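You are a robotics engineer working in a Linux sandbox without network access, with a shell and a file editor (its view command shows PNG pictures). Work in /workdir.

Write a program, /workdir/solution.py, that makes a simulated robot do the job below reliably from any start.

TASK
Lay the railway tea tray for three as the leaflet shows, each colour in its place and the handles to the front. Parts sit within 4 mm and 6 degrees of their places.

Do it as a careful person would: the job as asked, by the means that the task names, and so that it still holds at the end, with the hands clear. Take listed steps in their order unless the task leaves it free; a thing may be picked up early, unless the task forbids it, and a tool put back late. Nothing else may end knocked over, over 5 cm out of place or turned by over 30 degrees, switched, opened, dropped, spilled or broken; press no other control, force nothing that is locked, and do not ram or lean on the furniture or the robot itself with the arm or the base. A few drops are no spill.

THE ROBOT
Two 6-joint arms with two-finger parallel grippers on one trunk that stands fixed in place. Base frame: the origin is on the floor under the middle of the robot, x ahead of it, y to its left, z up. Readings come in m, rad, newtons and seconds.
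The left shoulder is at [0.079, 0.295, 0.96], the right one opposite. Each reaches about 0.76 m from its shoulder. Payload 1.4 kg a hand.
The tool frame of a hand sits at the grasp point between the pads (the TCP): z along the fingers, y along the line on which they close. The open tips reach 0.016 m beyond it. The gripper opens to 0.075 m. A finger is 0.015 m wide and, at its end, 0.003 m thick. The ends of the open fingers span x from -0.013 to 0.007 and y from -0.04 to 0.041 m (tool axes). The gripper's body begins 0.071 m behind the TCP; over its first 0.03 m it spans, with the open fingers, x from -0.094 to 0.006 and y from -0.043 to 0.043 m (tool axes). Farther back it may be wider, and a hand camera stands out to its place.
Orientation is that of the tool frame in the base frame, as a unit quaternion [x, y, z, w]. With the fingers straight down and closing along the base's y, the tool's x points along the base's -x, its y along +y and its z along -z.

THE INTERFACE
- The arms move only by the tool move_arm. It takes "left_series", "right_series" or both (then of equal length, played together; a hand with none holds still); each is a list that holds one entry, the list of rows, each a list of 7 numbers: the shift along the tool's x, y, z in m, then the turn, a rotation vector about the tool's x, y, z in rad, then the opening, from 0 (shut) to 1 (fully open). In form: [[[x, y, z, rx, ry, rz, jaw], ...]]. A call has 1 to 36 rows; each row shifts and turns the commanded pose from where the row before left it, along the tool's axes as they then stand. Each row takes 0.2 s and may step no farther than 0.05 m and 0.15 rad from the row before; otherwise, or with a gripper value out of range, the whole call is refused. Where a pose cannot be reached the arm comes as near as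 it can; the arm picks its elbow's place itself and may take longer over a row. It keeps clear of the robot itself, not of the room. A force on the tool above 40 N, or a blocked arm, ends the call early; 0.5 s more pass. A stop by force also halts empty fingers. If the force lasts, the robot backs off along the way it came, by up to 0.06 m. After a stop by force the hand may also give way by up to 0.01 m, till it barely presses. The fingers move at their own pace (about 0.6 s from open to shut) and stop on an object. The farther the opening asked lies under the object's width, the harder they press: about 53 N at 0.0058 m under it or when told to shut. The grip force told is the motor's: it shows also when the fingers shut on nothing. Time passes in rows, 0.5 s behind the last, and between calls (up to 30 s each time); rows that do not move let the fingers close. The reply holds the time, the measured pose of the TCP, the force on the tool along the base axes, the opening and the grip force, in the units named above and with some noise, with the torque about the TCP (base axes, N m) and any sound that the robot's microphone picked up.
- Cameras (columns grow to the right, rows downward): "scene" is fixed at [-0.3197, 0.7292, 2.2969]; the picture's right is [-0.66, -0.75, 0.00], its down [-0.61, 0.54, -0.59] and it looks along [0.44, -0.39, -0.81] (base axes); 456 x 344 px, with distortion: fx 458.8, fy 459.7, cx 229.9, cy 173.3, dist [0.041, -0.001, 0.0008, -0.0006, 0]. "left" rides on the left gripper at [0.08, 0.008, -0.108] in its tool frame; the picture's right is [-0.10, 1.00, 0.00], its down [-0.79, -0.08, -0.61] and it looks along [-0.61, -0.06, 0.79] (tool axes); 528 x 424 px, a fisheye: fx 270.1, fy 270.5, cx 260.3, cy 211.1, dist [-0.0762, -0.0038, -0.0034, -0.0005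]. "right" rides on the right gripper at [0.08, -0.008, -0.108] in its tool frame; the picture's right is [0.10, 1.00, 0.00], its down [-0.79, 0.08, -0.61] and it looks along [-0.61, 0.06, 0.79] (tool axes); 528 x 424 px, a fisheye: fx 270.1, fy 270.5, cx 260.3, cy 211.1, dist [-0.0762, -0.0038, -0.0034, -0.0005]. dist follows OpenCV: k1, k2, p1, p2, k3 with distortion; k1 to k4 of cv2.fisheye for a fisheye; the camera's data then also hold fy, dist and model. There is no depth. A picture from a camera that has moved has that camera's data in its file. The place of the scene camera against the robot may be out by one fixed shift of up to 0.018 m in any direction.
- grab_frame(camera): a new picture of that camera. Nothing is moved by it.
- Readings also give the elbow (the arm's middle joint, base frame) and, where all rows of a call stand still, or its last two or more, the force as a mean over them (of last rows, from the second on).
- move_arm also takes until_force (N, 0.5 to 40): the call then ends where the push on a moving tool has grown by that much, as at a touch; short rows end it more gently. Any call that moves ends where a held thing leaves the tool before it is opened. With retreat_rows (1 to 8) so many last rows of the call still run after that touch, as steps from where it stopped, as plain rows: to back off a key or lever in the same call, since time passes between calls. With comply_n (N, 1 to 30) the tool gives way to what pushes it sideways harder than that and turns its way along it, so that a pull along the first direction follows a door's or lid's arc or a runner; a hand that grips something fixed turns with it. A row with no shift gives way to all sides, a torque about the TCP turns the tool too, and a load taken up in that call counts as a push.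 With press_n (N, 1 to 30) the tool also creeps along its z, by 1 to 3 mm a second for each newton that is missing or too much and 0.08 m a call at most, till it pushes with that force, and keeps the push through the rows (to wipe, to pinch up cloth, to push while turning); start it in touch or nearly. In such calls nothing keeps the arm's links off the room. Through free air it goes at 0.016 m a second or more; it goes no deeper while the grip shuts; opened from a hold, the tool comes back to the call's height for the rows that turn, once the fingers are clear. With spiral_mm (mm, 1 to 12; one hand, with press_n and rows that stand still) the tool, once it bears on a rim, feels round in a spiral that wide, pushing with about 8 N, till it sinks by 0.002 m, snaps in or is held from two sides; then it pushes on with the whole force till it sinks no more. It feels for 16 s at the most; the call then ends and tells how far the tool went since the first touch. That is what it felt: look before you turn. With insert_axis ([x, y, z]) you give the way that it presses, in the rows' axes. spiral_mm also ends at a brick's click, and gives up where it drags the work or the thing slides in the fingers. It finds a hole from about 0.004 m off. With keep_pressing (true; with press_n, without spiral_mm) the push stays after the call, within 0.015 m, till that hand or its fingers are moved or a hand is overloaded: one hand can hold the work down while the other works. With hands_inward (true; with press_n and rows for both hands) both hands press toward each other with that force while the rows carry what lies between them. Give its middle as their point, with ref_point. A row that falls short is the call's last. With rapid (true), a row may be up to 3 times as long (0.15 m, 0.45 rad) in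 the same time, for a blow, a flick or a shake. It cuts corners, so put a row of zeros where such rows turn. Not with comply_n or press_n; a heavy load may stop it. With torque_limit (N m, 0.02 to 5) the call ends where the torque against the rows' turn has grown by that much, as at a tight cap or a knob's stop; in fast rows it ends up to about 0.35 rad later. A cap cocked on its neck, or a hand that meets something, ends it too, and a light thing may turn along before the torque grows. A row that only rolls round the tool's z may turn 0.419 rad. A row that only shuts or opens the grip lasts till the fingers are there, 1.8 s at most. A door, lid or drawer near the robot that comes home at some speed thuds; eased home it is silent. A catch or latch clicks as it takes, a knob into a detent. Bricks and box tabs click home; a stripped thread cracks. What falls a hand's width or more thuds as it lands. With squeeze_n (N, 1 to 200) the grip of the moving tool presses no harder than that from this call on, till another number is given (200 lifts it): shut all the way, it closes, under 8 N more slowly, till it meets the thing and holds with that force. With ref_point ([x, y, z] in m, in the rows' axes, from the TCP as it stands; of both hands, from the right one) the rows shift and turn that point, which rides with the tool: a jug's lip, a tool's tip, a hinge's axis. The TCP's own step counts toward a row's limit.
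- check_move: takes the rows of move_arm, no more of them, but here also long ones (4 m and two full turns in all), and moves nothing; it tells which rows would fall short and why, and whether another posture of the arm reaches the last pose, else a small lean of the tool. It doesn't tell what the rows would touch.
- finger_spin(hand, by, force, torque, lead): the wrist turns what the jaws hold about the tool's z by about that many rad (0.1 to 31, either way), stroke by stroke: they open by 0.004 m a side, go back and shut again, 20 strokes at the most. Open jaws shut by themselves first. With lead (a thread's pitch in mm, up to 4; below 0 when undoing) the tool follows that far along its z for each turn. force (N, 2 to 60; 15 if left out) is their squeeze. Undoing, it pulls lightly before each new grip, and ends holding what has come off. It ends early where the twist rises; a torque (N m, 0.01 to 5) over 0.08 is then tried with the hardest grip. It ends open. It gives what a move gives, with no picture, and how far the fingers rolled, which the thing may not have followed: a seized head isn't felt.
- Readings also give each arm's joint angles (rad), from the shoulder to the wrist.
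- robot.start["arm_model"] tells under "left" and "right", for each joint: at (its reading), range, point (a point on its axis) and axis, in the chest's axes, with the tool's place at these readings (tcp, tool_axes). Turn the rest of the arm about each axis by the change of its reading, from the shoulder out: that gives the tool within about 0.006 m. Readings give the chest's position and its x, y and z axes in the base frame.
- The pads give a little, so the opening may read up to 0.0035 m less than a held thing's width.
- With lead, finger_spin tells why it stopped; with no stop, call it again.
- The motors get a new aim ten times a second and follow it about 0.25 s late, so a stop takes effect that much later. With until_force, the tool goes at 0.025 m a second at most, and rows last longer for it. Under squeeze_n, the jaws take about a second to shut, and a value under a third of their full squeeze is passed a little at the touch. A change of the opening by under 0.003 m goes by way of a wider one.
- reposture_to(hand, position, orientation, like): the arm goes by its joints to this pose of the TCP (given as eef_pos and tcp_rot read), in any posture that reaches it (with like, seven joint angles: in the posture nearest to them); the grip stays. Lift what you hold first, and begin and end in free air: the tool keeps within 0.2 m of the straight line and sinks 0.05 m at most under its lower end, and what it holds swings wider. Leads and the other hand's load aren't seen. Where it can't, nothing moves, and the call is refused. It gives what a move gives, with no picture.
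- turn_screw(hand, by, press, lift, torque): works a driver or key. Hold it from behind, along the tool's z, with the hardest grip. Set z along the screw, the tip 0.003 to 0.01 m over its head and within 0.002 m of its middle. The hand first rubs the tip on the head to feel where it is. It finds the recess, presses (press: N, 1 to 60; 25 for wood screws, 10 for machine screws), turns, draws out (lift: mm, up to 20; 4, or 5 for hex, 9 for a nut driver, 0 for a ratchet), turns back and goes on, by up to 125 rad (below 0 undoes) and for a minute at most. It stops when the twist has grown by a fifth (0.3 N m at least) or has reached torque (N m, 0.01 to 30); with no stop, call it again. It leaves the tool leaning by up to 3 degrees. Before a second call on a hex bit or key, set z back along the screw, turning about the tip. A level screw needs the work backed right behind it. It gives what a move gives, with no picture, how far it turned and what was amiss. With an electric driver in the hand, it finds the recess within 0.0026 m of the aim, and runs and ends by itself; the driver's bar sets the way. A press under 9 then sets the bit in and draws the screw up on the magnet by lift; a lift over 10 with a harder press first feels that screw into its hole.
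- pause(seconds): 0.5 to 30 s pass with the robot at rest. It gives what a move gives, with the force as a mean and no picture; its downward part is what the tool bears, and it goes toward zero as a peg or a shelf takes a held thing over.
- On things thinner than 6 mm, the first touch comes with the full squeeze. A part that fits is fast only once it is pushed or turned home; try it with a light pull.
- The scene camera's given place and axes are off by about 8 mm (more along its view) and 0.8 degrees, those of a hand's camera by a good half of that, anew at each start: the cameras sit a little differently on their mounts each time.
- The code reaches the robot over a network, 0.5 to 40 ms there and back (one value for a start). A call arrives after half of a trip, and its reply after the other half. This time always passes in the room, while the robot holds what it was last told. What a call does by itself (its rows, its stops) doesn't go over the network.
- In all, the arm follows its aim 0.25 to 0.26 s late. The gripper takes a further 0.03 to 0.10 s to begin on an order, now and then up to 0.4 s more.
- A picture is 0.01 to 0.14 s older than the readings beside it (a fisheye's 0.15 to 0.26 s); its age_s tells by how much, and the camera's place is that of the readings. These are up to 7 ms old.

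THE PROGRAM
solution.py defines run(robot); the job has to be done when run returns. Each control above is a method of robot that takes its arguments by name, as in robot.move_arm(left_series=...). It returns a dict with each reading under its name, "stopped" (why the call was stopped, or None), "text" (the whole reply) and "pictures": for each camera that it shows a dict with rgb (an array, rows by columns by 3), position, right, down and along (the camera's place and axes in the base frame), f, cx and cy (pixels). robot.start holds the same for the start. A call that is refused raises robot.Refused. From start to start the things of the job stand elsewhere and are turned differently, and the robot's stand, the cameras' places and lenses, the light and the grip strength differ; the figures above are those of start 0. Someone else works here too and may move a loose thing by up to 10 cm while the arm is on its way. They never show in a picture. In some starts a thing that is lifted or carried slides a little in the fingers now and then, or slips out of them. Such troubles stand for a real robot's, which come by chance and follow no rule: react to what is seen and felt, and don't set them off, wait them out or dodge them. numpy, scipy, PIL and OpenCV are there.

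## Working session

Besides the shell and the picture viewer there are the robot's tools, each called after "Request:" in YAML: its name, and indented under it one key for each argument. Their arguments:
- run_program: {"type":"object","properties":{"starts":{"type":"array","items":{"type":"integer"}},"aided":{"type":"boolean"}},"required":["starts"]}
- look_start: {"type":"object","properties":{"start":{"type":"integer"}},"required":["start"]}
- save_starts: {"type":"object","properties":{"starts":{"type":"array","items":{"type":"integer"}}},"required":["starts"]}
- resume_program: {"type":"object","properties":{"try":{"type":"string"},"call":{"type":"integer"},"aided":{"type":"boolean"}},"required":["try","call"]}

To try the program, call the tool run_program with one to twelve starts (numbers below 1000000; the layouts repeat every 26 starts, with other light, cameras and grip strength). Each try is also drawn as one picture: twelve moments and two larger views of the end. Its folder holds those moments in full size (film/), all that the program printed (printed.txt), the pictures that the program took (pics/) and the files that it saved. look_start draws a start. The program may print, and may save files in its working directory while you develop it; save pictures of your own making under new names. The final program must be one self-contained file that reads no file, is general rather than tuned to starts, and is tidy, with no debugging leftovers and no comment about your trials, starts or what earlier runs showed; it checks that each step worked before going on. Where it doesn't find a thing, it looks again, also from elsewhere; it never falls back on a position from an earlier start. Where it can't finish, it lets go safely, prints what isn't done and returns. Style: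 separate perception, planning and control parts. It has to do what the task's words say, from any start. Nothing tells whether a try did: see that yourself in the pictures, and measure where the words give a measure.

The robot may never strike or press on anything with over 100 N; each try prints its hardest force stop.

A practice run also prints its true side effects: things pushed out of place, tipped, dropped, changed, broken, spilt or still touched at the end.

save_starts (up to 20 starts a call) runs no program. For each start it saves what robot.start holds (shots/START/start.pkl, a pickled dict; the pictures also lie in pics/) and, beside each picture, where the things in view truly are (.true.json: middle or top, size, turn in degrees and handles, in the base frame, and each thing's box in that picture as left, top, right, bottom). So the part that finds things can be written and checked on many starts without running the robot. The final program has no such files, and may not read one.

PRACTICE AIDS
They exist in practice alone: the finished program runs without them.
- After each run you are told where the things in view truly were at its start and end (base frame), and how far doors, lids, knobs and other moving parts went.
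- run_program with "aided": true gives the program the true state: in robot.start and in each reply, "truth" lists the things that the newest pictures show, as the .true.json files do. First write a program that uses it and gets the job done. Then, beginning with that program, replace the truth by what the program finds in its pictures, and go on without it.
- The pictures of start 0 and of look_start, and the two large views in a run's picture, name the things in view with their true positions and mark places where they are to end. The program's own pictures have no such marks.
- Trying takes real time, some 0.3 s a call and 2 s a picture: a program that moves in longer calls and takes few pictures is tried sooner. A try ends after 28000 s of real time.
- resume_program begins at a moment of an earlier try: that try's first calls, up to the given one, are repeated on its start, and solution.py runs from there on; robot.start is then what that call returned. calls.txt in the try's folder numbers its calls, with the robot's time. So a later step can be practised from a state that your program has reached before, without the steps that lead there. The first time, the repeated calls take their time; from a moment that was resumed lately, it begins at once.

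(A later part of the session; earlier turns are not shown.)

```bash
cd /workdir && cat src/f_parts.py src/g_scene.py
```

```text
# ---------------------------------------------------------------------------
# Perception: the parts and the leaflet
# ---------------------------------------------------------------------------

def hidden_by(shape, eye, points):
    """Which points a part hides from an eye; all is given in the part's frame."""
    rays = unit(eye - points)
    ways = ((Z * shape.height / 2 - points) * rays).sum(axis=1)[:, None] + np.linspace(-0.055, 0.055, 36)
    passed = points[:, None] + rays[:, None] * ways[..., None]
    radius = np.interp(passed[..., 2], shape.profile[:, 1], shape.profile[:, 0], left=0, right=0)
    return ((length(passed[..., :2]) < radius - 0.0002) & (ways > 0.001)).any(axis=1)


def hidden_among(parts, eye, points):
    hidden = np.zeros(len(points), bool)
    for part in parts:
        if (length(np.cross(part.middle - eye, unit(points - eye))) < 0.055).any():
            back = inverse(part.frame)
            hidden |= hidden_by(part.shape, carry(back, eye), carry(back, points))
    return hidden


def circle_edges(shape, eye):
    for (radius, height), arc, way, change in shape.circles:
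        out = spokes(60 if radius > 0.015 else 30)
        facing = (unit(eye[:2] - out[:, :2] * radius) * out[:, :2]).sum(axis=1)
        out = out[(arc[0] <= facing) & (facing <= arc[1])]
        yield out * radius + Z * height, np.cross(Z, out), out * way[0] + Z * way[1], change


def side_edges(shape, eye):
    """The lines along which the eye grazes a part's wall."""
    for (low_radius, low), (high_radius, high) in itertools.pairwise(shape.profile):
        if high - low > 0.007:
            cosine = (low_radius + (high_radius - low_radius) * (eye[2] - low) / (high - low)) / length(eye[:2])
            for sign in (1, -1) if abs(cosine) < 0.9 else ():
                out = turned(Z, np.arctan2(eye[1], eye[0]) + sign * np.arccos(cosine))[:3, 0]
                yield straight_edge(out * low_radius + Z * low, out * high_radius + Z * high, out, ANY, 0.003)


def handle_edges(shape, eye):
    for start, end in itertools.pairwise(X * radius + Z * height for radius, height in shape.handle):
        across = unit(np.cross(end - start, eye - start))
        for out in (across, -across):
            yield straight_edge(start + out * WIRE_RADIUS, end + out * WIRE_RADIUS, out, ANY, 0.003)


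def pattern_edges(shape, eye):
    for corners in shape.pattern:
        middle = corners.mean(axis=0)
        if unit(middle[:2]) @ unit(eye - middle)[:2] > 0.25:
            for start, end in zip(corners, np.roll(corners, 1, axis=0)):
                yield straight_edge(start, end, (start + end) / 2 - middle, BRIGHTER, 0.003)


ROUND_EDGES, TURNING_EDGES = (circle_edges, side_edges), (handle_edges, pattern_edges)


def part_outline(shape, view, frame, sources=ROUND_EDGES + TURNING_EDGES):
    eye = carry(inverse(frame), view.eye)
    outline = Outline.of([edge for source in sources for edge in source(shape, eye)])
    return outline.without(hidden_by(shape, eye, outline.points))


def turn_to_handle(views, outline_from, frame, most):
    """The turn about its axis that lays a part's handle and pattern along edges in the pictures."""
    def support(yaw):
        trial, found = frame @ turned(Z, yaw), 0
        for view in views:
            outline = outline_from(view, trial)
            pixels, normals, _ = outline_in(view, trial, outline)
            across, along = (edge_strength(view, pixels, 1.5 * step, outline.change)
                             for step in (normals, normals[:, ::-1] * [1, -1]))
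            found += ((across - np.abs(along)) / (np.abs(across) + np.abs(along) + 0.04)).sum()
        return found - 8 * min(abs(yaw) / 0.4, 1)

    return turned(Z, max(np.arange(-most, most, 1.5 * DEG), key=support))


def nearness(view, points):
    """A weight for what a picture shows of these places: more when near and seen from above."""
    way = view.eye - points
    return np.clip(unit(way)[..., 2] - 0.15, 0, 0.5) / 0.5 * np.minimum(0.35 / length(way), 1.3) ** 2


def likeness(views, kind, frame, others):
    """How well the colours at a pose match a kind (0 to 1), and in about how many good views."""
    shares, seen = [], 0
    for (radius, height), paint in kind.marks:
        ring = spokes(24) * radius + Z * height
        points, matched, shown = carry(frame, ring), 0, 0
        on_wall = radius >= np.interp(height, *kind.shape.profile.T[::-1])
        for view in views:
            colours, clear = view.colours_at(points)
            clear &= ~hidden_among(others, view.eye, points)
            if on_wall:
                clear &= ~hidden_by(kind.shape, carry(inverse(frame), view.eye), ring)
            weights = clear * nearness(view, points)
            matched, shown = matched + weights @ paint.covers(colours), shown + weights.sum()
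        shares.append((matched + 0.25) / (shown + 0.5))
        seen += shown / len(ring) / len(kind.marks)
    return np.prod(shares) ** (1 / len(shares)), seen


def likely_places(views, kinds, ground, cell):
    """For each kind, the places of a grid of ground points where its colours show best."""
    scores = {kind: 1 for kind in kinds}
    offsets = length(np.dstack(np.meshgrid(*[np.arange(-9, 10) * cell] * 2)))
    for height in {circle[1] for kind in kinds for circle, _ in kind.marks}:
        marks = [(kind, circle[0], paint) for kind in kinds for circle, paint in kind.marks if circle[1] == height]
        matched, shown = {paint: np.zeros(ground.shape[:2]) for _, _, paint in marks}, 0.2
        for view in views:
            colours, clear = view.colours_at(ground + Z * height)
            weights = clear * nearness(view, ground + Z * height)
            shown = shown + weights
            for paint in matched:
                matched[paint][clear] += weights[clear] * paint.covers(colours[clear])
        for kind, radius, paint in marks:
            ring = np.maximum(1 - np.abs(offsets - radius) / cell, 0)
            share = cv2.filter2D(matched[paint] / shown, -1, ring / ring.sum())
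            scores[kind] = scores[kind] * np.maximum(share, 0) ** (1 / len(kind.marks))
    places = {}
    for kind, score in scores.items():
        peaks = (score == cv2.dilate(score, np.ones((15, 15)))) & (score > 0.25)
        places[kind] = ground[peaks][np.argsort(-score[peaks])]
    return places


def search_leaflet(views, tray):
    """The pose of the leaflet behind the tray: a sheet that is lighter than what is round it, or None."""
    up = unit(LEAFLET_RISE)
    sides = [straight_edge(LEAFLET_RISE - Y * LEAFLET_HALF, LEAFLET_RISE + Y * LEAFLET_HALF, up, ANY, 0.04),
             straight_edge(-Y * LEAFLET_HALF + Z * 0.004, Y * LEAFLET_HALF + Z * 0.004, -up, ANY, 0.06)]
    sides += [straight_edge(out * LEAFLET_HALF, out * LEAFLET_HALF + LEAFLET_RISE, out, ANY, 0.03) for out in (Y, -Y)]
    border = Outline.of(sides)
    shifts = np.array(list(itertools.product(np.arange(0.08, 0.33, 0.006), np.arange(-0.22, 0.22, 0.006), [0])))
    best, frame = 0.04, None
    for yaw in np.arange(-16, 17, 2) * DEG:
        contrast, shown = 0, 20
        for view in views:
            (inner, inner_clear), (outer, outer_clear) = (
                view.colours_at(carry(tray, shifts[:, None] + carry(turned(Z, yaw), border.points + way * border.across)))
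                for way in (-0.005, 0.005))
            clear = inner_clear & outer_clear
            contrast = contrast + (np.clip(inner[..., 2] - outer[..., 2], -0.15, 0.15) * clear).sum(axis=1)
            shown = shown + clear.sum(axis=1)
        scores = contrast / shown
        if scores.max() > best:
            best, frame = scores.max(), tray @ pose(shifts[scores.argmax()], Z * yaw)
    return frame


# ---------------------------------------------------------------------------
# Perception: what stands where
# ---------------------------------------------------------------------------

class Scene:
    """Keeps track of the parts from picture to picture."""
    CELL = 0.004

    def __init__(self, calibration):
        self.calibration = calibration
        self.parts = [Part(seat.kind) for seat in SEATS]
        self.leaflet = None
        self.survey = []

    @property
    def tray(self):
        return self.calibration.tray

    def known(self, but=None):
        return [part for part in self.parts if not part.missing and part is not but]

    def seated(self, seat):
        return next((part for part in self.parts if part.seat is seat), None)

    def stack_at(self, frame):
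        return [part for part in self.parts if part.seat and length((part.frame - frame)[:2, 3]) < 0.02]

    def ground_height(self, points):
        on_tray = (np.abs(carry(inverse(self.tray), points)[..., :2]) < TRAY_HALF).all(axis=-1)
        return TABLE_Z + DECK * on_tray

    def ground(self, cell, margin=0.0):
        """A grid of points on the table and the tray."""
        x, y = np.meshgrid(*(np.arange(low + margin, high - margin, cell) for low, high in TABLE_BOUNDS.T))
        points = carry(self.tray, np.dstack([x, y, 0 * x]))
        points[..., 2] = self.ground_height(points)
        return points

    def is_table(self, points):
        """Whether the survey showed the table's own colour all round these places."""
        around = points[:, None] + spokes(8) * 0.04
        return (sum(clear & TABLE.covers(colours) for colours, clear in
                    (view.colours_at(around) for view in self.survey)) >= 2).all(axis=1)

    def fit_part(self, views, part, frame, freedom, yaw):
        """Fits what the tray and other parts leave in view of a part; its handle is sought within this yaw."""
        others = [other for other in self.known(but=part) if other.shape.opaque]

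        def outline_from(view, trial, sources=ROUND_EDGES):
            outline = part_outline(part.shape, view, trial, sources)
            points = carry(trial, outline.points)
            ground = self.ground_height(points)
            return outline.without(hidden_among(others, view.eye, points) | (points[:, 2] < ground) & (ground > TABLE_Z))

        guess = scan_outline(views[0], outline_from(views[0], frame), frame, freedom)
        fit = fit_outline(views, outline_from, frame, freedom, (3, 3, 2, 2), guess)
        if part.shape is HOLDER and yaw:
            turn = turn_to_handle(views, partial(outline_from, sources=TURNING_EDGES), fit.frame, yaw)
            freedom = np.column_stack([np.kron(np.eye(2), turn[:3, :3].T) @ freedom / 2, np.r_[0 * Z, 0.1 * Z]])
            fit = fit_outline(views, partial(outline_from, sources=ROUND_EDGES + TURNING_EDGES),
                              fit.frame @ turn, freedom, (4, 3, 2, 2))
        return fit

    def fit_standing(self, views, part, frame, shift=0.004, height=0.0005, tilt=0.0, yaw=0.0):
        """Fits a part that is within about this shift, height, tilt and yaw of a pose."""
        return self.fit_part(views, part, frame, np.diag([shift, shift, height, tilt, tilt, 0]), yaw)

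    def fit_held(self, view, part, in_hand):
        """Fits a part that may have slid or swung between the fingers from this pose in the tool frame."""
        axes, pivot = in_hand[:3, :3], inverse(in_hand)[:3, 3]
        freedom = [[*shift, 0, 0, 0] for shift in axes * mm([3], [0.6], [3])]
        freedom += [[*np.cross(pivot, turn), *turn] for turn in axes * [[0.02], [0.1], [0.02]]]
        return self.fit_part([view], part, view.tool @ in_hand, np.transpose(freedom), 15 * DEG)

    def tray_in(self, view):
        """The tray's pose as this picture alone shows it, or None if it is not where it was."""
        parts = [part for part in self.known() if part.shape.opaque]

        def outline_from(_view, frame):
            outline = tray_outline(view, frame)
            return outline.without(hidden_among(parts, view.eye, carry(frame, outline.points)))

        fit = fit_outline([view], outline_from, self.tray, np.diag([0.0015] * 3 + [0.004] * 3), (6, 4, 2, 2))
        return fit.frame if fit.share > 0.35 or fit.shown < 30 else None

    def check(self, view, held=None):
        """Marks as missing the loose parts that this picture ought to show but does not."""
        for part in self.known(but=held):
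            if part.seat is None:
                score, seen = likeness([view], part.kind, part.frame, self.known(but=part))
                if seen > 0.4 and score < 0.35:
                    part.missing = self.fit_standing([view], part, part.frame, 0.002, 0.002).share < 0.5

    def search(self, views):
        """Looks for the missing parts in these pictures."""
        wanted = {part.kind: part for part in self.parts if part.missing}
        found = []
        for kind, places in likely_places(views, wanted, self.ground(self.CELL), self.CELL).items():
            for place in [place for place in places if self.is_vacant(place)][:6]:
                best = self.best_views(views, place + Z * kind.shape.height / 2)
                if best:
                    fit = self.fit_standing(best, wanted[kind], pose(place))
                    score, seen = likeness(views, kind, fit.frame, self.known())
                    if score > 0.5 and seen > 0.4 and fit.share > 0.35:
                        found.append((score + fit.share, kind, fit.frame, best))
        for _, kind, frame, best in sorted(found, key=lambda entry: -entry[0]):
            part = next((part for part in self.parts if part.missing and part.kind is kind), None)
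            if part and self.is_vacant(frame[:3, 3]):
                part.frame, part.missing = self.fit_standing(best, part, frame, 0.001, yaw=np.pi).frame, False

    def is_vacant(self, place):
        return all(length((part.middle - place)[:2]) > 0.045 for part in self.known())

    @staticmethod
    def best_views(views, place, count=4):
        around = place + spokes(8) * 0.04
        worth = [view.colours_at(around)[1].mean() ** 2 * nearness(view, place) for view in views]
        return [views[index] for index in np.argsort(worth)[::-1][:count] if worth[index] > 0.1]
```

```bash
cd /workdir && cat src/k_plan.py; cat dev/rec.py dev/cmp.py dev/lib.py dev/sub.py
```

```text
# ---------------------------------------------------------------------------
# Planning: hand poses and the ways between them
# ---------------------------------------------------------------------------

def hand_pose(position, facing, lean):
    """Fingers down and closing level, the camera behind them, leaned forward by lean."""
    return pose(position, Z * facing) @ turned(Y, np.pi - lean)


def bearing(side, position):
    offset = np.asarray(position) - arm_base(side)
    return np.arctan2(offset[..., 1], offset[..., 0])


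def within_range(joints, margin):
    return ((joints > JOINT_LOW + margin) & (joints < JOINT_HIGH - margin)).all(axis=-1)


def straight_path(start, goal, step):
    whole = inverse(start) @ goal
    count = int(max(length(whole[:3, 3]) / step, length(turn_of(whole)) / 0.1)) + 1
    return [between(start, goal, (index + 1) / count) for index in range(count)]


def swing_path(side, start, goal):
    """A way round the arm's base on which what the hand holds stays upright."""
    ends = []
    for tool in (start, goal):
        swing, facing = bearing(side, tool[:3, 3]), np.arctan2(-tool[0, 1], tool[1, 1])
        ends.append(([length((tool[:3, 3] - arm_base(side))[:2]), tool[2, 3], swing, wrapped(facing - swing)],
                     inverse(pose(tool[:3, 3], Z * facing)) @ tool))
    (first, first_lean), (last, last_lean) = ends
    change = np.subtract(last, first)
    way = length(change[:3] * [1, 1, max(first[0], last[0])])
    turn = np.hypot(change[2] + change[3], length(turn_of(inverse(first_lean) @ last_lean)))
    count = int(1.3 * max(way / 0.04, turn / 0.13)) + 2
    path = []
    for time in np.linspace(0, 1, count + 1)[1:]:
        share = time - 0.3 * np.sin(2 * np.pi * time) / (2 * np.pi)
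        radius, height, swing, twist = first + share * change
        position = [*(arm_base(side)[:2] + radius * np.array([np.cos(swing), np.sin(swing)])), height]
        path.append(pose(position, Z * (swing + twist)) @ between(first_lean, last_lean, share))
    return path


def polar_pose(side, radius, swing, height, twist, lean):
    """A hand pose about the arm's base; swing and twist, in degrees, count outward."""
    swing, twist = np.array([swing, twist]) * DEG * SIDES[side]
    x, y = arm_base(side)[:2] + radius * np.array([np.cos(swing), np.sin(swing)])
    return hand_pose((x, y, height), swing + twist, lean * DEG)


def lifted(tool, height):
    return pose(Z * height) @ tool


def drawn_in(side, tool, radius):
    """The pose moved toward the arm's base till it is within this radius of it."""
    offset = (tool[:3, 3] - arm_base(side)) * [1, 1, 0]
    return pose(unit(offset) * min(0, radius - length(offset))) @ tool


# Balls (x, y, z, radius) that fill the open hand, its camera and the wrist, in the tool frame.
HAND_BALLS = mm((0, 39, 11, 5), (0, 41, -3, 7), (0, 43, -20, 8), (-20, 40, -20, 7), (-3, 52, -52, 12),
                (-26, 46, -45, 10), (-48, 42, -55, 8), (-10, 20, -88, 18), (-45, 20, -88, 18), (-78, 25, -88, 18),
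                (-25, 48, -85, 16), (-44, 0, -130, 38), (30, 0, -118, 14), (60, 0, -115, 14), (86, 7, -116, 22),
                (-44, 35, -175, 38), (-85, 0, -175, 38))
HAND_BALLS = np.unique(np.vstack([HAND_BALLS, HAND_BALLS * [1, -1, 1, 1]]), axis=0)
# Boxes round the robot's own parts, as the left hand finds them.
SHELF, PEDESTAL = ([-1, -0.425, 0.79], [0.168, 0.425, 0.86]), ([-1, 0.245, 0.8], [0.11, 0.355, 0.985])
OTHER_ARM, OTHER_HAND = ([-1, -0.6, 0.8], [0.16, -0.24, 2]), ([0, -0.6, 1.0], [0.4, -0.34, 2])
UPPER_ARM_RADIUS = 0.05
PARKED = (0.27, 35, 1.03, 0, 12)
CRUISE = TABLE_Z + 0.15  # the height of a carried part's foot


def box_gap(points, low, high):
    beyond = np.maximum(low - points, points - high)
    return length(np.maximum(beyond, 0)) + np.minimum(beyond.max(axis=-1), 0)


def hand_balls(tools):
    return np.einsum("...ij,nj->...ni", tools[..., :3, :3], HAND_BALLS[:, :3]) + tools[..., None, :3, 3]


def robot_gap(side, joints, points):
    """How far points of a hand are from the robot's frame, from their own upper arm and from the parked arm."""
    shoulder = pose(arm_base(side)) @ turned(Z, joints[..., 0]) @ pose(SHOULDER * X) @ turned(Y, joints[..., 1])
    local = (points - shoulder[..., None, :3, 3]) @ shoulder[..., :3, :3]
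    gaps = [box_gap(points * [1, SIDES[side], 1], *box) for box in (SHELF, PEDESTAL, OTHER_ARM, OTHER_HAND)]
    return np.min([*gaps, box_gap(local, 0 * Z, UPPER_ARM * Z) - UPPER_ARM_RADIUS], axis=0)


class Obstacles:
    """Distances to what stands on the table, some parts aside."""

    def __init__(self, scene, but=()):
        self.tray, self.leaflet = scene.tray, scene.leaflet
        posts = []
        for part in scene.parts:
            if part not in but and part.frame is not None:
                posts.append([*carry(part.frame, Z * part.shape.height), PART_RADIUS])
                if part.shape is HOLDER:
                    posts.append([*carry(part.frame, mm(48, 0, 52)), 0.01])
        self.posts = np.reshape(posts, (-1, 4))

    def gap(self, points):
        gap = box_gap(carry(inverse(self.tray), points), [*-TRAY_HALF, -1], [*TRAY_HALF, 0.026])
        for x, y, top, radius in self.posts:
            aside, above = np.hypot(points[..., 0] - x, points[..., 1] - y) - radius, points[..., 2] - top
            gap = np.minimum(gap, np.where((aside > 0) & (above > 0), np.hypot(aside, above), np.maximum(aside, above)))
        if self.leaflet is None:
            local, half = carry(inverse(self.tray), points) - X * 0.11, LEAFLET_HALF + 0.1
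        else:
            local, half = carry(inverse(self.leaflet), points), LEAFLET_HALF
        stand = box_gap(local, [0, -half, -1], [LEAFLET_DEPTH, half, LEAFLET_RISE[2]])
        return np.minimum(gap, np.maximum(stand, local @ np.cross(unit(LEAFLET_RISE), Y)) - 0.005)

    def hand_gap(self, errors, tools):
        """How near a hand at these poses comes to anything; the robot keeps off itself by its readings."""
        joints = np.nan_to_num(errors.motor_joints(tools))
        balls, as_read = hand_balls(tools), hand_balls(tool_pose(errors.side, joints))
        gaps = [self.gap(balls), balls[..., 2] - TABLE_Z + 0.005,
                robot_gap(errors.side, joints, balls), robot_gap(errors.side, joints, as_read)]
        return (np.min(gaps, axis=0) - HAND_BALLS[:, 3]).min(axis=-1)


def slack(errors, tools):
    """How far, in rad, the arm stays from its joints' ends and from a straight elbow."""
    joints = errors.motor_joints(tools)
    ends = np.minimum(joints - JOINT_LOW, JOINT_HIGH - joints).min(axis=-1)
    return np.nan_to_num(np.minimum(ends, (joints[..., 2] - STRAIGHT_ELBOW) / 3), nan=-1)


def perch(errors, tool, height):
    """A pose above this one that the arm can reach at that height."""
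    above = lifted(tool, max(0, height - tool[2, 3]))
    outward = unit((above[:3, 3] - arm_base(errors.side)) * [1, 1, 0])
    options = np.array([pose(outward * way) @ above for way in mm(0, -10, -20, -30, -40)])
    return options[np.minimum(slack(errors, options), 0.12).argmax()]


def route(errors, start, goal, obstacles, load=None):
    """A clear way between two poses, drawn in or raised as need be; load is the foot of a held part."""
    side = errors.side
    for rise, radius in itertools.product((0, 0.05, 0.1), (1, 0.65, 0.58, 0.52, 0.46, 0.4, 0.33)):
        stops = [start, *(lifted(drawn_in(side, end, radius), rise) for end in (start, goal)), goal]
        path = [tool for first, last in itertools.pairwise(stops) if not np.allclose(first, last)
                for tool in swing_path(side, first, last)] or [goal]
        tools = np.array([start, *path])
        gaps = obstacles.hand_gap(errors, tools)
        if load is not None:
            feet = (tools @ [*load, 1])[:, None, :3] + spokes(8) * PART_RADIUS
            gaps = np.minimum(gaps, obstacles.gap(feet).min(axis=1))
        if slack(errors, tools[1:]).min() > 0.03 and gaps.min() > min(0.025, gaps[0], gaps[-1]) - 0.004:
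            return path
    return None


def viewpoints(errors, place, obstacles):
    """Hand poses from which the camera has a good look at a place, the best first, with their costs."""
    tools, costs = [], []
    for twist, lean, slant, way in itertools.product((0, -30, 30, -60, 60), range(-10, 51, 10), (12, 22), (0.26, 0.33, 0.42)):
        tool = hand_pose((0, 0, 0), bearing(errors.side, place) + twist * DEG, lean * DEG)
        sight = (tool @ turned(Y, -slant * DEG))[:3, 2]
        tools.append(pose(place - sight * way - (tool @ errors.mount)[:3, 3]) @ tool)
        costs.append(10 * way + abs(lean + slant - 35) / 25 + abs(twist) / 100 + (slant < 20) / 4)
    tools = np.array(tools)
    good = (slack(errors, tools) > 0.12) & (obstacles.hand_gap(errors, tools) > 0.03) & (tools[:, 2, 3] > CRUISE + 0.01)
    return [(costs[index], tools[index]) for index in np.argsort(costs) if good[index]]


# ---------------------------------------------------------------------------
# Planning: which hand takes a part how, and where it puts it
# ---------------------------------------------------------------------------

FACINGS = np.arange(0, 360, 10) * DEG
LEANS = np.array([-38, -30, -20, -10, 0, 10, 20, 30, 38, 46, 54, 62, 69, 75]) * DEG
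GRIPS = np.array([[hand_pose((0, 0, 0), facing, lean) for lean in LEANS] for facing in FACINGS])
CLEAR_OF_HANDLE = np.abs(np.sin(FACINGS))[:, None] < np.where(LEANS < 50 * DEG, 0.7, 0.4)
RELAY_COST = 2.0


@dataclass
class Transfer:
    side: str
    grip: np.ndarray  # the tool's pose in the part's frame
    goal: np.ndarray  # the part's pose when it is put down
    cost: float
    final: bool = True  # or else it is set down on the table to be gripped anew


def grip_costs(errors, shape, frame, obstacles=None):
    """For each facing and lean, how awkward it is to hold a part that stands at this pose."""
    tools = frame @ pose(Z * shape.grip) @ GRIPS
    inward = unit((arm_base(errors.side) - frame[:3, 3]) * [1, 1, 0])
    room = np.min([slack(errors, pose(shift) @ tools) for shift in
                   (0 * Z, Z * (0.03 if frame[2, 3] < TABLE_Z + 0.005 else shape.sink + 0.02),
                    Z * (CRUISE - frame[2, 3]) + inward * 0.03)], axis=0)
    good = room > 0.06
    twist = wrapped(FACINGS + yaw_of(frame) - bearing(errors.side, frame[:3, 3]))[:, None]
    costs = ((LEANS - 15 * DEG) / (35 * DEG)) ** 2 + 0.3 * twist ** 2 + 3 * np.exp(-np.abs(room) / 0.12)
    if obstacles and good.any():
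        gaps = obstacles.hand_gap(errors, tools[good])
        costs[good] += np.where(gaps > 0.004, 4 * np.exp(-np.abs(gaps) / 0.008), np.inf)
    return np.where(good, costs, np.inf)


def handle_costs(shape):
    if shape is not HOLDER:
        return 0
    return np.where(CLEAR_OF_HANDLE, np.sin(FACINGS)[:, None] ** 2, np.inf)


def by_turn(costs):
    """Grip costs for each turn of the part about its axis, from those of the unturned part."""
    return np.array([np.roll(costs, -turn, axis=0) for turn in range(len(FACINGS))])


def cheapest(costs, shape, goal, final):
    """The best transfer in a table of costs by hand, turn at the goal, facing and lean."""
    side, turn, facing, lean = np.unravel_index(costs.argmin(), costs.shape)
    return Transfer(list(SIDES)[side], pose(Z * shape.grip) @ GRIPS[facing, lean],
                    goal @ turned(Z, FACINGS[turn]), costs.min(), final)


def entry_stages(shape, ahead):
    """The poses, in its seat's frame, through which a part is lowered.

    A close fit is entered with the far edge dipped: that edge finds the hole
    first and is brought up to its wall, so that the rest can follow.
    """
    if shape.play > 0.002:
        return [pose(Z * (shape.sink + 0.003)), pose(Z * 0.0005)]
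    dip = np.cross(Z, ahead) * 4 * DEG
    return [pose(-ahead * 0.0012 + Z * (shape.sink + 0.005), dip), pose(-ahead * 0.001 + Z * shape.sink, dip),
            pose(ahead * 0.0012 + Z * (shape.sink - 0.002), dip), pose(ahead * 0.0005 + Z * 0.002, dip / 2), pose()]


def plan_transfer(scene, part, seat):
    """The next move of a part: to its seat, or to a free spot from which it gets there. None if neither."""
    shape, obstacles = part.shape, Obstacles(scene, but=scene.stack_at(part.frame) + [part])
    arms = [scene.calibration.errors[side] for side in SIDES]
    goal = scene.tray @ seat.frame
    taking = np.array([[grip_costs(arm, shape, upright(part.frame), obstacles) + handle_costs(shape)] for arm in arms])
    beside_goal = Obstacles(scene, but=scene.stack_at(goal) + [part])
    seating = np.array([1.5 * by_turn(grip_costs(arm, shape, goal, beside_goal)) for arm in arms])
    seating[..., LEANS < -15 * DEG] += RELAY_COST  # the camera would not see the part's foot
    if shape is HOLDER:
        seating = seating[:, :1]
    best = cheapest(taking + seating, shape, goal, True)
    onward = seating.min(axis=1, keepdims=True) + handle_costs(shape)

    def by_way_of(spot, spot_obstacles):
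        there = np.array([by_turn(grip_costs(arm, shape, pose(spot), spot_obstacles)) for arm in arms])
        rest = (there + onward).min(axis=(0, 2, 3))[:, None, None] + RELAY_COST
        return cheapest(taking + there + rest, shape, pose(spot), False)

    if best.cost > taking.min() + onward.min() + RELAY_COST:
        spots = scene.ground(0.025, margin=0.05).reshape(-1, 3)
        spots = spots[(obstacles.gap(spots) > (0.072 if shape is HOLDER else 0.055)) & (spots[:, 0] < 0.65)]
        for hope in sorted((by_way_of(spot, None) for spot in spots[scene.is_table(spots)]), key=lambda plan: plan.cost):
            if hope.cost < best.cost:
                best = min(best, by_way_of(hope.goal[:3, 3], obstacles), key=lambda plan: plan.cost)
    return best if np.isfinite(best.cost) else None




# ---- development recorder ----
import pickle as _pk, time as _time, builtins as _bi
_REC=[];_MOV=[];_ST={'t':0,'n':0}
def log(*a): _bi.print('[%4.0f #%d v%d]'%(_ST['t'],_ST['n'],len(_REC)-1),*a,file=open('log.txt','a'))
def print(*a): log('PRINT',*a)
np.set_printoptions(precision=1,suppress=True,linewidth=200)
class _Robot:
    def __init__(s,r): s.r=r;s.start=r.start;s.Refused=r.Refused;s.truth=r.start.get('truth')
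    def __getattr__(s,n):
        def f(**k):
            r=getattr(s.r,n)(**k);s.last=r;_ST['n']+=1;_ST['t']=r.get('time_s',_ST['t']);s.truth=r.get('truth',s.truth)
            x=[l for l in r['text'].split('\n') if not l.startswith(('left_','right_','chest','time_s','taken','left joints allow','right joints allow','head pan'))]
            if x or r['stopped']: log('REPLY',r['stopped'],x)
            return r
        return f
_look=Hand.look
def _look2(self):
    v=_look(self);v.number=len(_REC);J=_ST.get('job')
    st=None if J is None else dict(parts=[(None if p.frame is None else p.frame.copy(),p.missing,SEATS.index(p.seat) if p.seat else None) for p in J.scene.parts],held=J.scene.parts.index(J.held) if J.held else None,in_hand=J.in_hand,leaflet=J.scene.leaflet,nsurvey=len(J.scene.survey))
    _REC.append(dict(side=self.side,rgb=cv2.imencode('.png',self.robot.last['pictures'][self.side]['rgb'])[1],joints=v.joints,heading=v.heading,opening=v.opening,errors=self.errors.values,tray=self.calibration.tray,truth=self.robot.last.get('truth'),tag=_ST.get('tag'),t=_ST['t'],state=st,call=_ST['n']))
    return v
Hand.look=_look2
_send=Hand.send
def _send2(self,commands,*a,**k):
    d=dict(side=self.side,q0=self.joints,c0=self.command,cs=np.array(commands),opening=self.opening,opt=k)
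    try: return _send(self,commands,*a,**k)
    finally: _MOV.append(dict(d,q1=self.joints,n=_ST['n'],force=self.force))
Hand.send=_send2
_init=Job.__init__
def _init2(self,r): _init(self,r);_ST['job']=self
Job.__init__=_init2
_run=run
def run(robot):
    t=_time.process_time()
    try: _run(_Robot(robot))
    finally: log('END cpu %.0f'%(_time.process_time()-t));_pk.dump(_REC,open('rec.pkl','wb'));_pk.dump(_MOV,open('mov.pkl','wb'))
# cmp.py run [first last]: per view, truth of parts on the tray (relative to their wells), when it changes
exec(open('/workdir/dev/layouts.py').read().split("if __name__")[0])
R=pickle.load(open(sys.argv[1]+'/rec.pkl','rb'));a,b=map(int,sys.argv[2:4]) if len(sys.argv)>2 else (0,9999)
tray=true_frame(next(t for r in R for t in r['truth'] if t['name']=='well tray'));last={}
for i,r in enumerate(R[:b]):
    for t in r['truth']:
        if kind_of(t['name']):
            f=inverse(tray)@true_frame(t);w=min(WELLS,key=lambda w:length(f[:2,3]-WELLS[w]));d=f[:3,3]-[*WELLS[w],0]
            if length(d[:2])<.03 and d[2]<.062:
                v=np.r_[d*1e3,(t['yaw']+90)*('holder' in t['name']),t['tilt']];k=(t['name'],w)
                if k not in last or np.abs(last[k]-v).max()>1.1:
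                    last[k]=v
                    if i>=a: print(i,t['name'][:9],w[0],v.round(1).tolist(),end=' | ')
import glob,pickle,sys,time
for f in sorted(glob.glob('/workdir/src/[a-z]_*.py')): exec(compile(open(f).read(),f,'exec'))
np.set_printoptions(precision=2,suppress=True,linewidth=190)
_lens={}
def mkview(r,h,errors,prev=None):
    p=r['pictures'][h];m=r['move']
    if not _lens: _lens[0]=Fisheye(p)
    C=pose(p['position']);C[:3,:3]=np.array([p['right'],p['down'],p['along']]).T
    M=C@inverse(camera_mount(h));M[:3,3]=m[h+'_eef_pos'];q=joints_for(h,M)
    hd=np.zeros(6) if prev is None else np.nan_to_num(np.tanh((q-joints_for(h,between(tool_pose(h,q),tool_pose(h,prev.joints),.15)))/.004))
    v=View(p['rgb'],_lens[0],errors,q,hd,m[h+'_opening']);v.rgb=p['rgb'];v.truth=r.get('truth');return v
def loadviews(path,cal):
    L=pickle.load(open(path+'/log.pkl','rb'));V={h:[] for h in SIDES}
    for r in L:
        for h in SIDES:
            if h in r['pictures']: V[h].append(mkview(r,h,cal.errors[h],V[h][-1] if V[h] else None))
    return V
def draw(view,outs,sc=2,crop=None):
    im=cv2.resize(np.clip(255*(view.colour/1.5).clip(0)**.8,0,255).astype('u1')[...,::-1],None,fx=sc,fy=sc,interpolation=cv2.INTER_CUBIC)
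    for k,(frame,o) in enumerate(outs):
        for u in view.pixels(carry(frame,o.points if hasattr(o,'points') else o)):
            cv2.circle(im,tuple(int(a) for a in np.round(((u+.5)*sc-.5)*8)),5,[(0,255,0),(255,0,255),(0,255,255)][k%3],-1,cv2.LINE_AA,3)
    if crop is not None:
        c,w=crop;c=(view.pixels(c)+.5)*sc;im=cv2.getRectSubPix(im,(w,w),(float(c[0]),float(c[1])))
    return np.ascontiguousarray(im[::-1,::-1])
def sheet(ims,cols,name='a'):
    ims=list(ims)
    while len(ims)%cols: ims.append(ims[0]*0)
    cv2.imwrite(f'/workdir/view/{name}.png',np.vstack([np.hstack(ims[i:i+cols]) for i in range(0,len(ims),cols)]))
import json
def loadrec(path,final=True,only=None):
    R=pickle.load(open(path+'/rec.pkl','rb'));out=[];lens={}
    for s in SIDES:
        p=json.load(open(f'{path}/pics/000_{s}.json'));p['rgb']=np.zeros((424,528,3));lens[s]=Fisheye(p)
    last={r['side']:r['errors'] for r in R}
    for i,r in enumerate(R):
        if only is not None and i not in only: out.append(None);continue
        rgb=cv2.imdecode(r['rgb'],1)
        v=View(rgb,lens[r['side']],ArmErrors(r['side'],last[r['side']] if final else r['errors']),r['joints'],r['heading'],r['opening'])
        v.rgb,v.truth,v.tag,v.t,v.number,v.tray=rgb,r['truth'],r['tag'],r['t'],i,(R[-1] if final else r)['tray'];out.append(v)
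    return out
def label(im,t):
    cv2.putText(im,str(t),(3,14),0,0.5,(0,255,255),1);return im
def scene_at(R,i,V=None):
    """the Scene as it was just before picture i (R = raw records)"""
    cal=Calibration();cal.tray=R[i]['tray'];S=Scene(cal);st=R[i]['state']
    for r in R[:i+1]: cal.errors[r['side']]=ArmErrors(r['side'],r['errors'])
    for p,(f,m,s) in zip(S.parts,st['parts']): p.frame,p.missing,p.seat=f,m,None if s is None else SEATS[s]
    S.leaflet=st['leaflet'];S.held=None if st['held'] is None else S.parts[st['held']];S.in_hand=st['in_hand'];return S
def raw(path): return pickle.load(open(path+'/rec.pkl','rb'))
def sub(name,*pairs):
    import glob
    p=glob.glob(f'/workdir/src/{name}*.py')[0];s=open(p).read()
    for a,b in zip(pairs[::2],pairs[1::2]):
        assert s.count(a)==1,(name,s.count(a),a[:60])
        s=s.replace(a,b)
    open(p,'w').write(s)
```

View /workdir/start0/pics/000_scene.png

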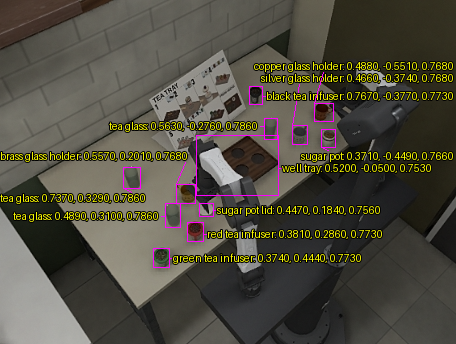

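```bash
cd /workdir && ls runs && cat runs/011_start22/log.txt | cut -c1-170 | head -70; cat runs/011_start22/printed.txt | head
```

```text
002_start1
004_start1
005_start1
005_start15
005_start7
006_start1
006_start15
006_start7
007_start15
007_start7
008_start7
009_start6
010_start6
011_start10
011_start22
011_start4
012_start4
013_start6
014_start10
015_start10
[  77 #50 v21] ===== sugar pot (back well) right lean 30 cost 3.3 True [ 484.9 -359.1] [ 568.  -198.2]
[  95 #56 v23] aim [ 0.5  0.3 -0.9] share 0.88 [ 99.1 127.4]
[  98 #59 v24] aim [-0.  -0.1  0. ] share 0.85 [62.2 66.7]
[ 103 #63 v24] opening 55.4 [1.7 0.3 0.8]
[ 103 #64 v25] held [20.3 -0.1 32.5] change [-1.1  0.8 -0.3] axis [-0.8  0.5] share 0.84
[ 106 #66 v26] held [20.3  0.1 32.4] change [0.2 0.2 0.1] axis [0.5 0.4] share 0.85
[ 109 #68 v27] held [20.1 -0.2 32.2] change [ 0.1 -0.4  0.3] axis [1.  0.4] share 0.82
[ 111 #70 v28] held [20.2 -0.  32.9] change [ 0.1  0.2 -0.7] axis [5.1 0.8] share 0.86
[ 112 #71 v28] tray [ 0.1 -0.6  0.3] hover [-2.5  0.1 -0.9]
[ 124 #80 v28] settled [-1.5  0.3 -1.5] down [-0.9 -0.   0. ] [ 3.3  1.3 -0.2]
[ 124 #81 v29] held [20.2 -0.1 32.9] change [-0. -0.  0.] axis [ 0.  -0.1] share 0.88
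[ 124 #81 v29] seen [-1.   0.   0.1] high 0.1
[ 127 #84 v30] confirm [-1.1 -0.9 -0.2] [  -0.2    0.1 -130.1] share 0.89
[ 129 #85 v30] ===== lid (back well) right lean 30 cost 1.0 True [353.3 -72. ] [ 568.  -198.2]
[ 136 #90 v32] aim [ 0.3 -0.   0.8] share 0.10 [  8.2 146.8]
[ 136 #90 v32] PRINT lid (back well): the lid is no longer where it was
[ 140 #93 v32] missing lid
[ 142 #95 v33] ===== lid (back well) right lean 30 cost 1.1 True [343.7  28.3] [ 568.  -198.2]
[ 148 #100 v35] aim [-0.7 -1.2  0. ] share 0.86 [ 99.3 147.2]
[ 151 #103 v36] aim [ 0.2  0.3 -0.1] share 0.69 [96.3 99.9]
[ 156 #105 v36] opening 16.2 [2.6 3.  0.4]
[ 156 #106 v37] held [17.4  0.3 24.5] change [-2.  -1.9 -1. ] axis [-0.3 -0.5] share 0.66
[ 158 #108 v38] held [18.4  0.  23.2] change [-0.8 -1.4  0.6] axis [1.6 2.2] share 0.69
[ 162 #110 v39] held [18.3  0.1 23.1] change [0.1 0.1 0.2] axis [-0.3 -0.3] share 0.66
[ 164 #112 v40] held [18.2  0.  23.1] change [ 0.1 -0.1 -0. ] axis [3.6 1. ] share 0.67
[ 165 #113 v40] tray [-0.3  0.3  0.1] hover [-2.7  0.1 -4. ]
[ 172 #118 v40] settled [-0.  -0.8 -0.3] down [ 1.2 -0.   1.2] [3.  0.5 0.3]
[ 172 #119 v41] held [18.5  0.1 22.9] change [-0.4  0.   0.1] axis [ 0.  -0.3] share 0.67
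[ 172 #119 v41] seen [0.8 0.  1.3] high 1.4
[ 176 #122 v42] confirm [-0.2 -0.9  1.4] [  0.1   0.2 139.9] share 0.83
[ 177 #123 v42] ===== silver holder (left well) right lean 30 cost 2.1 True [ 509.2 -557.5] [490.7 -59.8]
[ 185 #128 v44] aim [ 0.1 -1.8 -1. ] share 0.54 [ 99.3 154.3]
[ 188 #131 v45] aim [ 1.8 -0.2 -1. ] share 0.50 [90.8 95.2]
[ 191 #133 v45] opening 56.800000000000004 [0.2 0.8 0.3]
[ 191 #134 v46] held [22.   0.2 38. ] change [0.1 0.2 0.1] axis [-0.5  0.4] share 0.60
[ 194 #136 v47] held [21.7  1.1 39.3] change [ 1.3 -0.1 -1. ] axis [ 0.3 -1.2] share 0.55
[ 199 #138 v48] held [22.3  0.4 38. ] change [-0.9 -1.   0.9] axis [0.4 0.6] share 0.50
[ 201 #140 v49] held [21.8  0.9 39. ] change [ 0.7  0.8 -0.7] axis [3.8 0.6] share 0.55
[ 202 #141 v49] tray [-0.1  1.  -0.1] hover [-0.1 -1.2 -2.1]
[ 213 #148 v49] settled [ 0.2 -0.5  0.2] down [ 0.5  0.4 -1.3] [ 4.   1.7 -1.4]
[ 213 #149 v50] held [22.1  0.8 38.7] change [-0.4 -0.2  0.2] axis [ 0.1 -0.4] share 0.58
[ 213 #149 v50] seen [ 0.1  0.2 -1.1] high -1.0
[ 216 #152 v51] confirm [-2.3 -0.5  0.1] [-0.9  0.4 -0.2] share 0.68
[ 218 #153 v51] ===== brass holder (middle well) right lean 30 cost 2.0 True [336.9 142.7] [ 490.3 -151.8]
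[ 224 #158 v53] aim [-0.6 -0.6  1.7] share 0.65 [ 99.3 150.9]
[ 228 #161 v54] aim [ 0.3  2.5 -1.1] share 0.53 [98.7 87.3]
[ 234 #166 v54] opening 56.9 [-2.7 -2.8 -3. ]
[ 234 #167 v55] held [16.4  0.1 37.9] change [2.  4.3 3. ] axis [-0.5 -0.9] share 0.58
[ 236 #169 v56] held [16.3 -0.1 37.7] change [ 0.2 -0.1  0.1] axis [-0.4 -0.4] share 0.54
[ 240 #171 v57] held [16.5 -0.2 37.6] change [-0.2 -0.2  0. ] axis [-0.1  0.5] share 0.56
[ 242 #173 v58] held [16.7 -0.1 37.5] change [-0.2  0.1  0. ] axis [5.  0.9] share 0.54
[ 244 #174 v58] tray [-0.   0.9 -0.1] hover [-2.6 -1.1 -2. ]
[ 253 #180 v58] settled [0.3 0.7 0.4] down [ 0.9 -0.8 -1. ] [ 3.2  0.7 -2.2]
[ 253 #181 v59] held [17.6 -0.2 37. ] change [-1.  -0.2 -0. ] axis [0.7 0. ] share 0.50
[ 253 #181 v59] seen [-0.1 -1.  -1. ] high -0.6
[ 256 #184 v60] confirm [-2.  -0.9 -0. ] [-0.3  0.7 -1.6] share 0.65
[ 258 #185 v60] ===== copper holder (right well) right lean 20 cost 5.4 False [ 413.7 -674.6] [ 370.3 -361.3]
[ 268 #190 v62] aim [ 0.8 -0.2  0.5] share 0.56 [ 86.9 168.7]
[ 271 #193 v63] aim [ 0.7 -0.8 -1.8] share 0.60 [ 90.6 140.8]
[ 274 #195 v63] opening 57.1 [-1.2 -0.2 -1.4]
[ 274 #196 v64] held [12.5  0.8 40.6] change [ 1.9 -1.3  1.5] axis [-2.   1.9] share 0.71
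[ 276 #198 v65] held [12.7  0.6 39.7] change [-0.4  0.3  0.8] axis [-2.2  2. ] share 0.64
[ 280 #200 v66] held [12.6  0.8 40.4] change [ 0.2 -0.2 -0.6] axis [ 0.  -0.7] share 0.60
[ 283 #202 v67] held [12.6  0.8 40.5] change [ 0.1 -0.1 -0.1] axis [ 0.1 -0.2] share 0.67
[ 289 #206 v67] ===== copper holder (right well) right lean 20 cost 2.1 True [ 368.6 -361.5] [ 489.8 -243.8]
[ 298 #211 v69] aim [-1.  -0.4 -0.1] share 0.61 [ 71.2 168.6]
[ 302 #214 v70] aim [-0.5 -1.3 -0.7] share 0.56 [ 94.9 136.8]
[ 305 #216 v70] opening 57.6 [ 0.3 -1.4  1.6]
[ 305 #217 v71] held [13.4  1.3 44.4] change [ 0.9  2.8 -2.3] axis [-0.4 -1.7] share 0.59
[ 307 #219 v72] held [13.   1.6 44.5] change [0.1 0.5 0. ] axis [ 0.5 -2.1] share 0.57
```

```bash
cd /workdir && cat dev/t_held.py; sed -n 1,40p dev/layouts.py; cat dev/ov.py dev/ovh.py dev/crop.py
```

```text
exec(open('/workdir/dev/cases.py').read())
def centre(shape,f):
    """middle of the bounding box, as the truth gives it"""
    h={POT:.052,LID:.033,HOLDER:.056,GLASS:.092,INFUSER:.067}[shape];return carry(f,[.0145*(shape is HOLDER),0,h/2])
def against(p,f,r,M):
    T=[t for t in r['truth'] if kind_of(t['name']) is p.kind];c=centre(p.shape,f)
    if not T: return None
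    t=min(T,key=lambda t:length(carry(M,t['centre'])-c))
    return np.r_[(c-carry(M,t['centre']))*1e3,tilt_of(f)/DEG,t['tilt'],wrapped(yaw_of(f)-yaw_of(M)-(t['yaw']-90)*DEG)/DEG*(p.shape is HOLDER)]
if __name__=='__main__':
  for run in sys.argv[1:]:
    R=raw(run);M=to_mine(R);V=loadrec(run,False);E={};ih=None
    for i,r in enumerate(R):
        if not r['state'] or r['state']['held'] is None: ih=None;continue
        S=scene_at(R,i);p=S.held;v=V[i];ih=S.in_hand if ih is None else ih
        fit=S.fit_held(v,p,ih);ih=inverse(v.tool)@fit.frame;e=against(p,fit.frame,r,M)
        if e is None: continue
        e=np.r_[e,fit.share];E.setdefault(p.kind.name.split()[-1],[]).append(e)
        if length(e[:3])>3 or abs(e[3]-e[4])>3 or abs(e[5])>2.5 or e[6]<.5: print(run[-7:],i,p.kind.name,e)
    for k,e in E.items(): e=np.array(e);e[:,3]-=e[:,4];e=np.delete(e,4,1);print('  ',k,len(e),e.mean(0),e.std(0))
exec(open('/workdir/dev/lib.py').read())
sys.path.insert(0,'/workdir/dev')
from truth import truth
import os
KINDS={s.kind.name:s.kind for s in SEATS}
def kind_of(n): return KINDS.get(n.replace(' glass holder',' holder').replace(' tea infuser',' infuser').replace('tea glass','glass').replace('sugar pot lid','lid'))
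def true_frame(t):
    f=pose([*t['centre'][:2],t['foot_top_z'][0]],Z*(t['yaw']-90)*DEG)
    return f@pose(-X*.0145) if 'holder' in t['name'] else f@turned(Z,np.pi)@pose(-X*.0965) if t['name']=='leaflet' else f@turned(Z,np.pi)
def layout(s):
    f=f'/workdir/dev/lay/{s}.json'
    return json.load(open(f)) if os.path.exists(f) else truth(s)
def scene_of(T):
    cal=Calibration();cal.tray=true_frame([t for t in T if t['name']=='well tray'][0]);S=Scene(cal);S.is_table=lambda p:np.ones(len(p),bool)
    for t in T:
        if t['name']=='leaflet': S.leaflet=true_frame(t)
        p=next((p for p in S.parts if p.missing and p.kind is kind_of(t['name'])),None)
        if p: p.frame,p.missing=true_frame(t),False
    if S.leaflet is None: S.leaflet=cal.tray@pose(X*.16)
    return S
def dry(S):
    out=[];cal=S.calibration
    for seat in SEATS:
        ps=[p for p in S.known() if p.kind is seat.kind and p.seat is None];txt=''
        if not ps: continue
        for k in range(4):
            pl=[(plan_transfer(S,p,seat),p) for p in ps];pl=[x for x in pl if x[0]]
            if not pl: txt+='NONE';break
            t,p=min(pl,key=lambda x:x[0].cost);ps=[p];E=cal.errors[t.side];O=Obstacles(S,[p])
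            a,b=upright(p.frame)@t.grip,t.goal@t.grip;h=CRUISE+p.shape.grip;park=polar_pose(t.side,*PARKED)
            vp=viewpoints(E,p.middle,Obstacles(S))
            ok=[bool(vp) and route(E,park,vp[0][1],O) is not None,bool(vp) and route(E,vp[0][1],perch(E,a,CRUISE+.02),O) is not None,route(E,perch(E,a,h),perch(E,b,h),O,inverse(t.grip)[:3,3]) is not None,route(E,perch(E,b,h),park,O) is not None]
            txt+='%s%d(%.0f)%s'%(t.side[0].upper(),round(np.arctan2(-t.grip[2,0],-t.grip[2,2])/DEG),t.cost,'' if all(ok) else 'ROUTE'+str([int(o) for o in ok]));p.frame=t.goal
            if t.final: p.seat=seat;break
        out.append(seat.kind.name[:3]+':'+txt)
    return ' '.join(out)
if __name__=='__main__':
    for s in map(int,sys.argv[1:]) if len(sys.argv)>1 else range(26):
        t=time.time();print(s,dry(scene_of(layout(s))),'%.0fs'%(time.time()-t),flush=True)
# ov.py run part view...: crop with the outline of the part as estimated after that view
exec(open('/workdir/dev/lib.py').read())
run=sys.argv[1];R=raw(run);ims=[];items=[tuple(map(int,a.split(':'))) for a in sys.argv[2:]];V=loadrec(run,False,[i for k,i in items])
for k,i in items:
    p=scene_at(R,min(i+1,len(R)-1)).parts[k];v=V[i];S=scene_at(R,min(i+1,len(R)-1))
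    d=length(v.eye-p.middle);ims.append(label(draw(v,[(p.frame,part_outline(p.shape,v,p.frame))],d*13,(p.middle-Z*.008,400)),i))
sheet(ims,4 if len(ims)>3 else len(ims))
# ovh.py run views...: refit the held part and overlay
exec(open('/workdir/dev/lib.py').read())
run=sys.argv[1];R=raw(run);ims=[];items=list(map(int,sys.argv[2:]));V=loadrec(run,False,items)
for i in items:
    S=scene_at(R,i);p=S.held;v=V[i];fit=S.fit_held(v,p,S.in_hand);p.frame=fit.frame
    ims.append(label(draw(v,[(p.frame,part_outline(p.shape,v,p.frame))],length(v.eye-p.middle)*(8.5 if p.shape is GLASS else 12),(p.middle+Z*.005,400)),'%d %.2f tilt %.1f'%(i,fit.share,tilt_of(p.frame)/DEG)))
sheet(ims,min(4,len(ims)))
# crop.py run part:view...: plain crops
exec(open('/workdir/dev/lib.py').read())
run=sys.argv[1];R=raw(run);ims=[];items=[tuple(map(int,a.split(':'))) for a in sys.argv[2:]];V=loadrec(run,False,[i for k,i in items])
for k,i in items:
    p=scene_at(R,min(i+1,len(R)-1)).parts[k];v=V[i]
    d=length(v.eye-p.middle);ims.append(label(draw(v,[],d*13,(p.middle-Z*.004,480)),i))
sheet(ims,3 if len(ims)>2 else len(ims))
```

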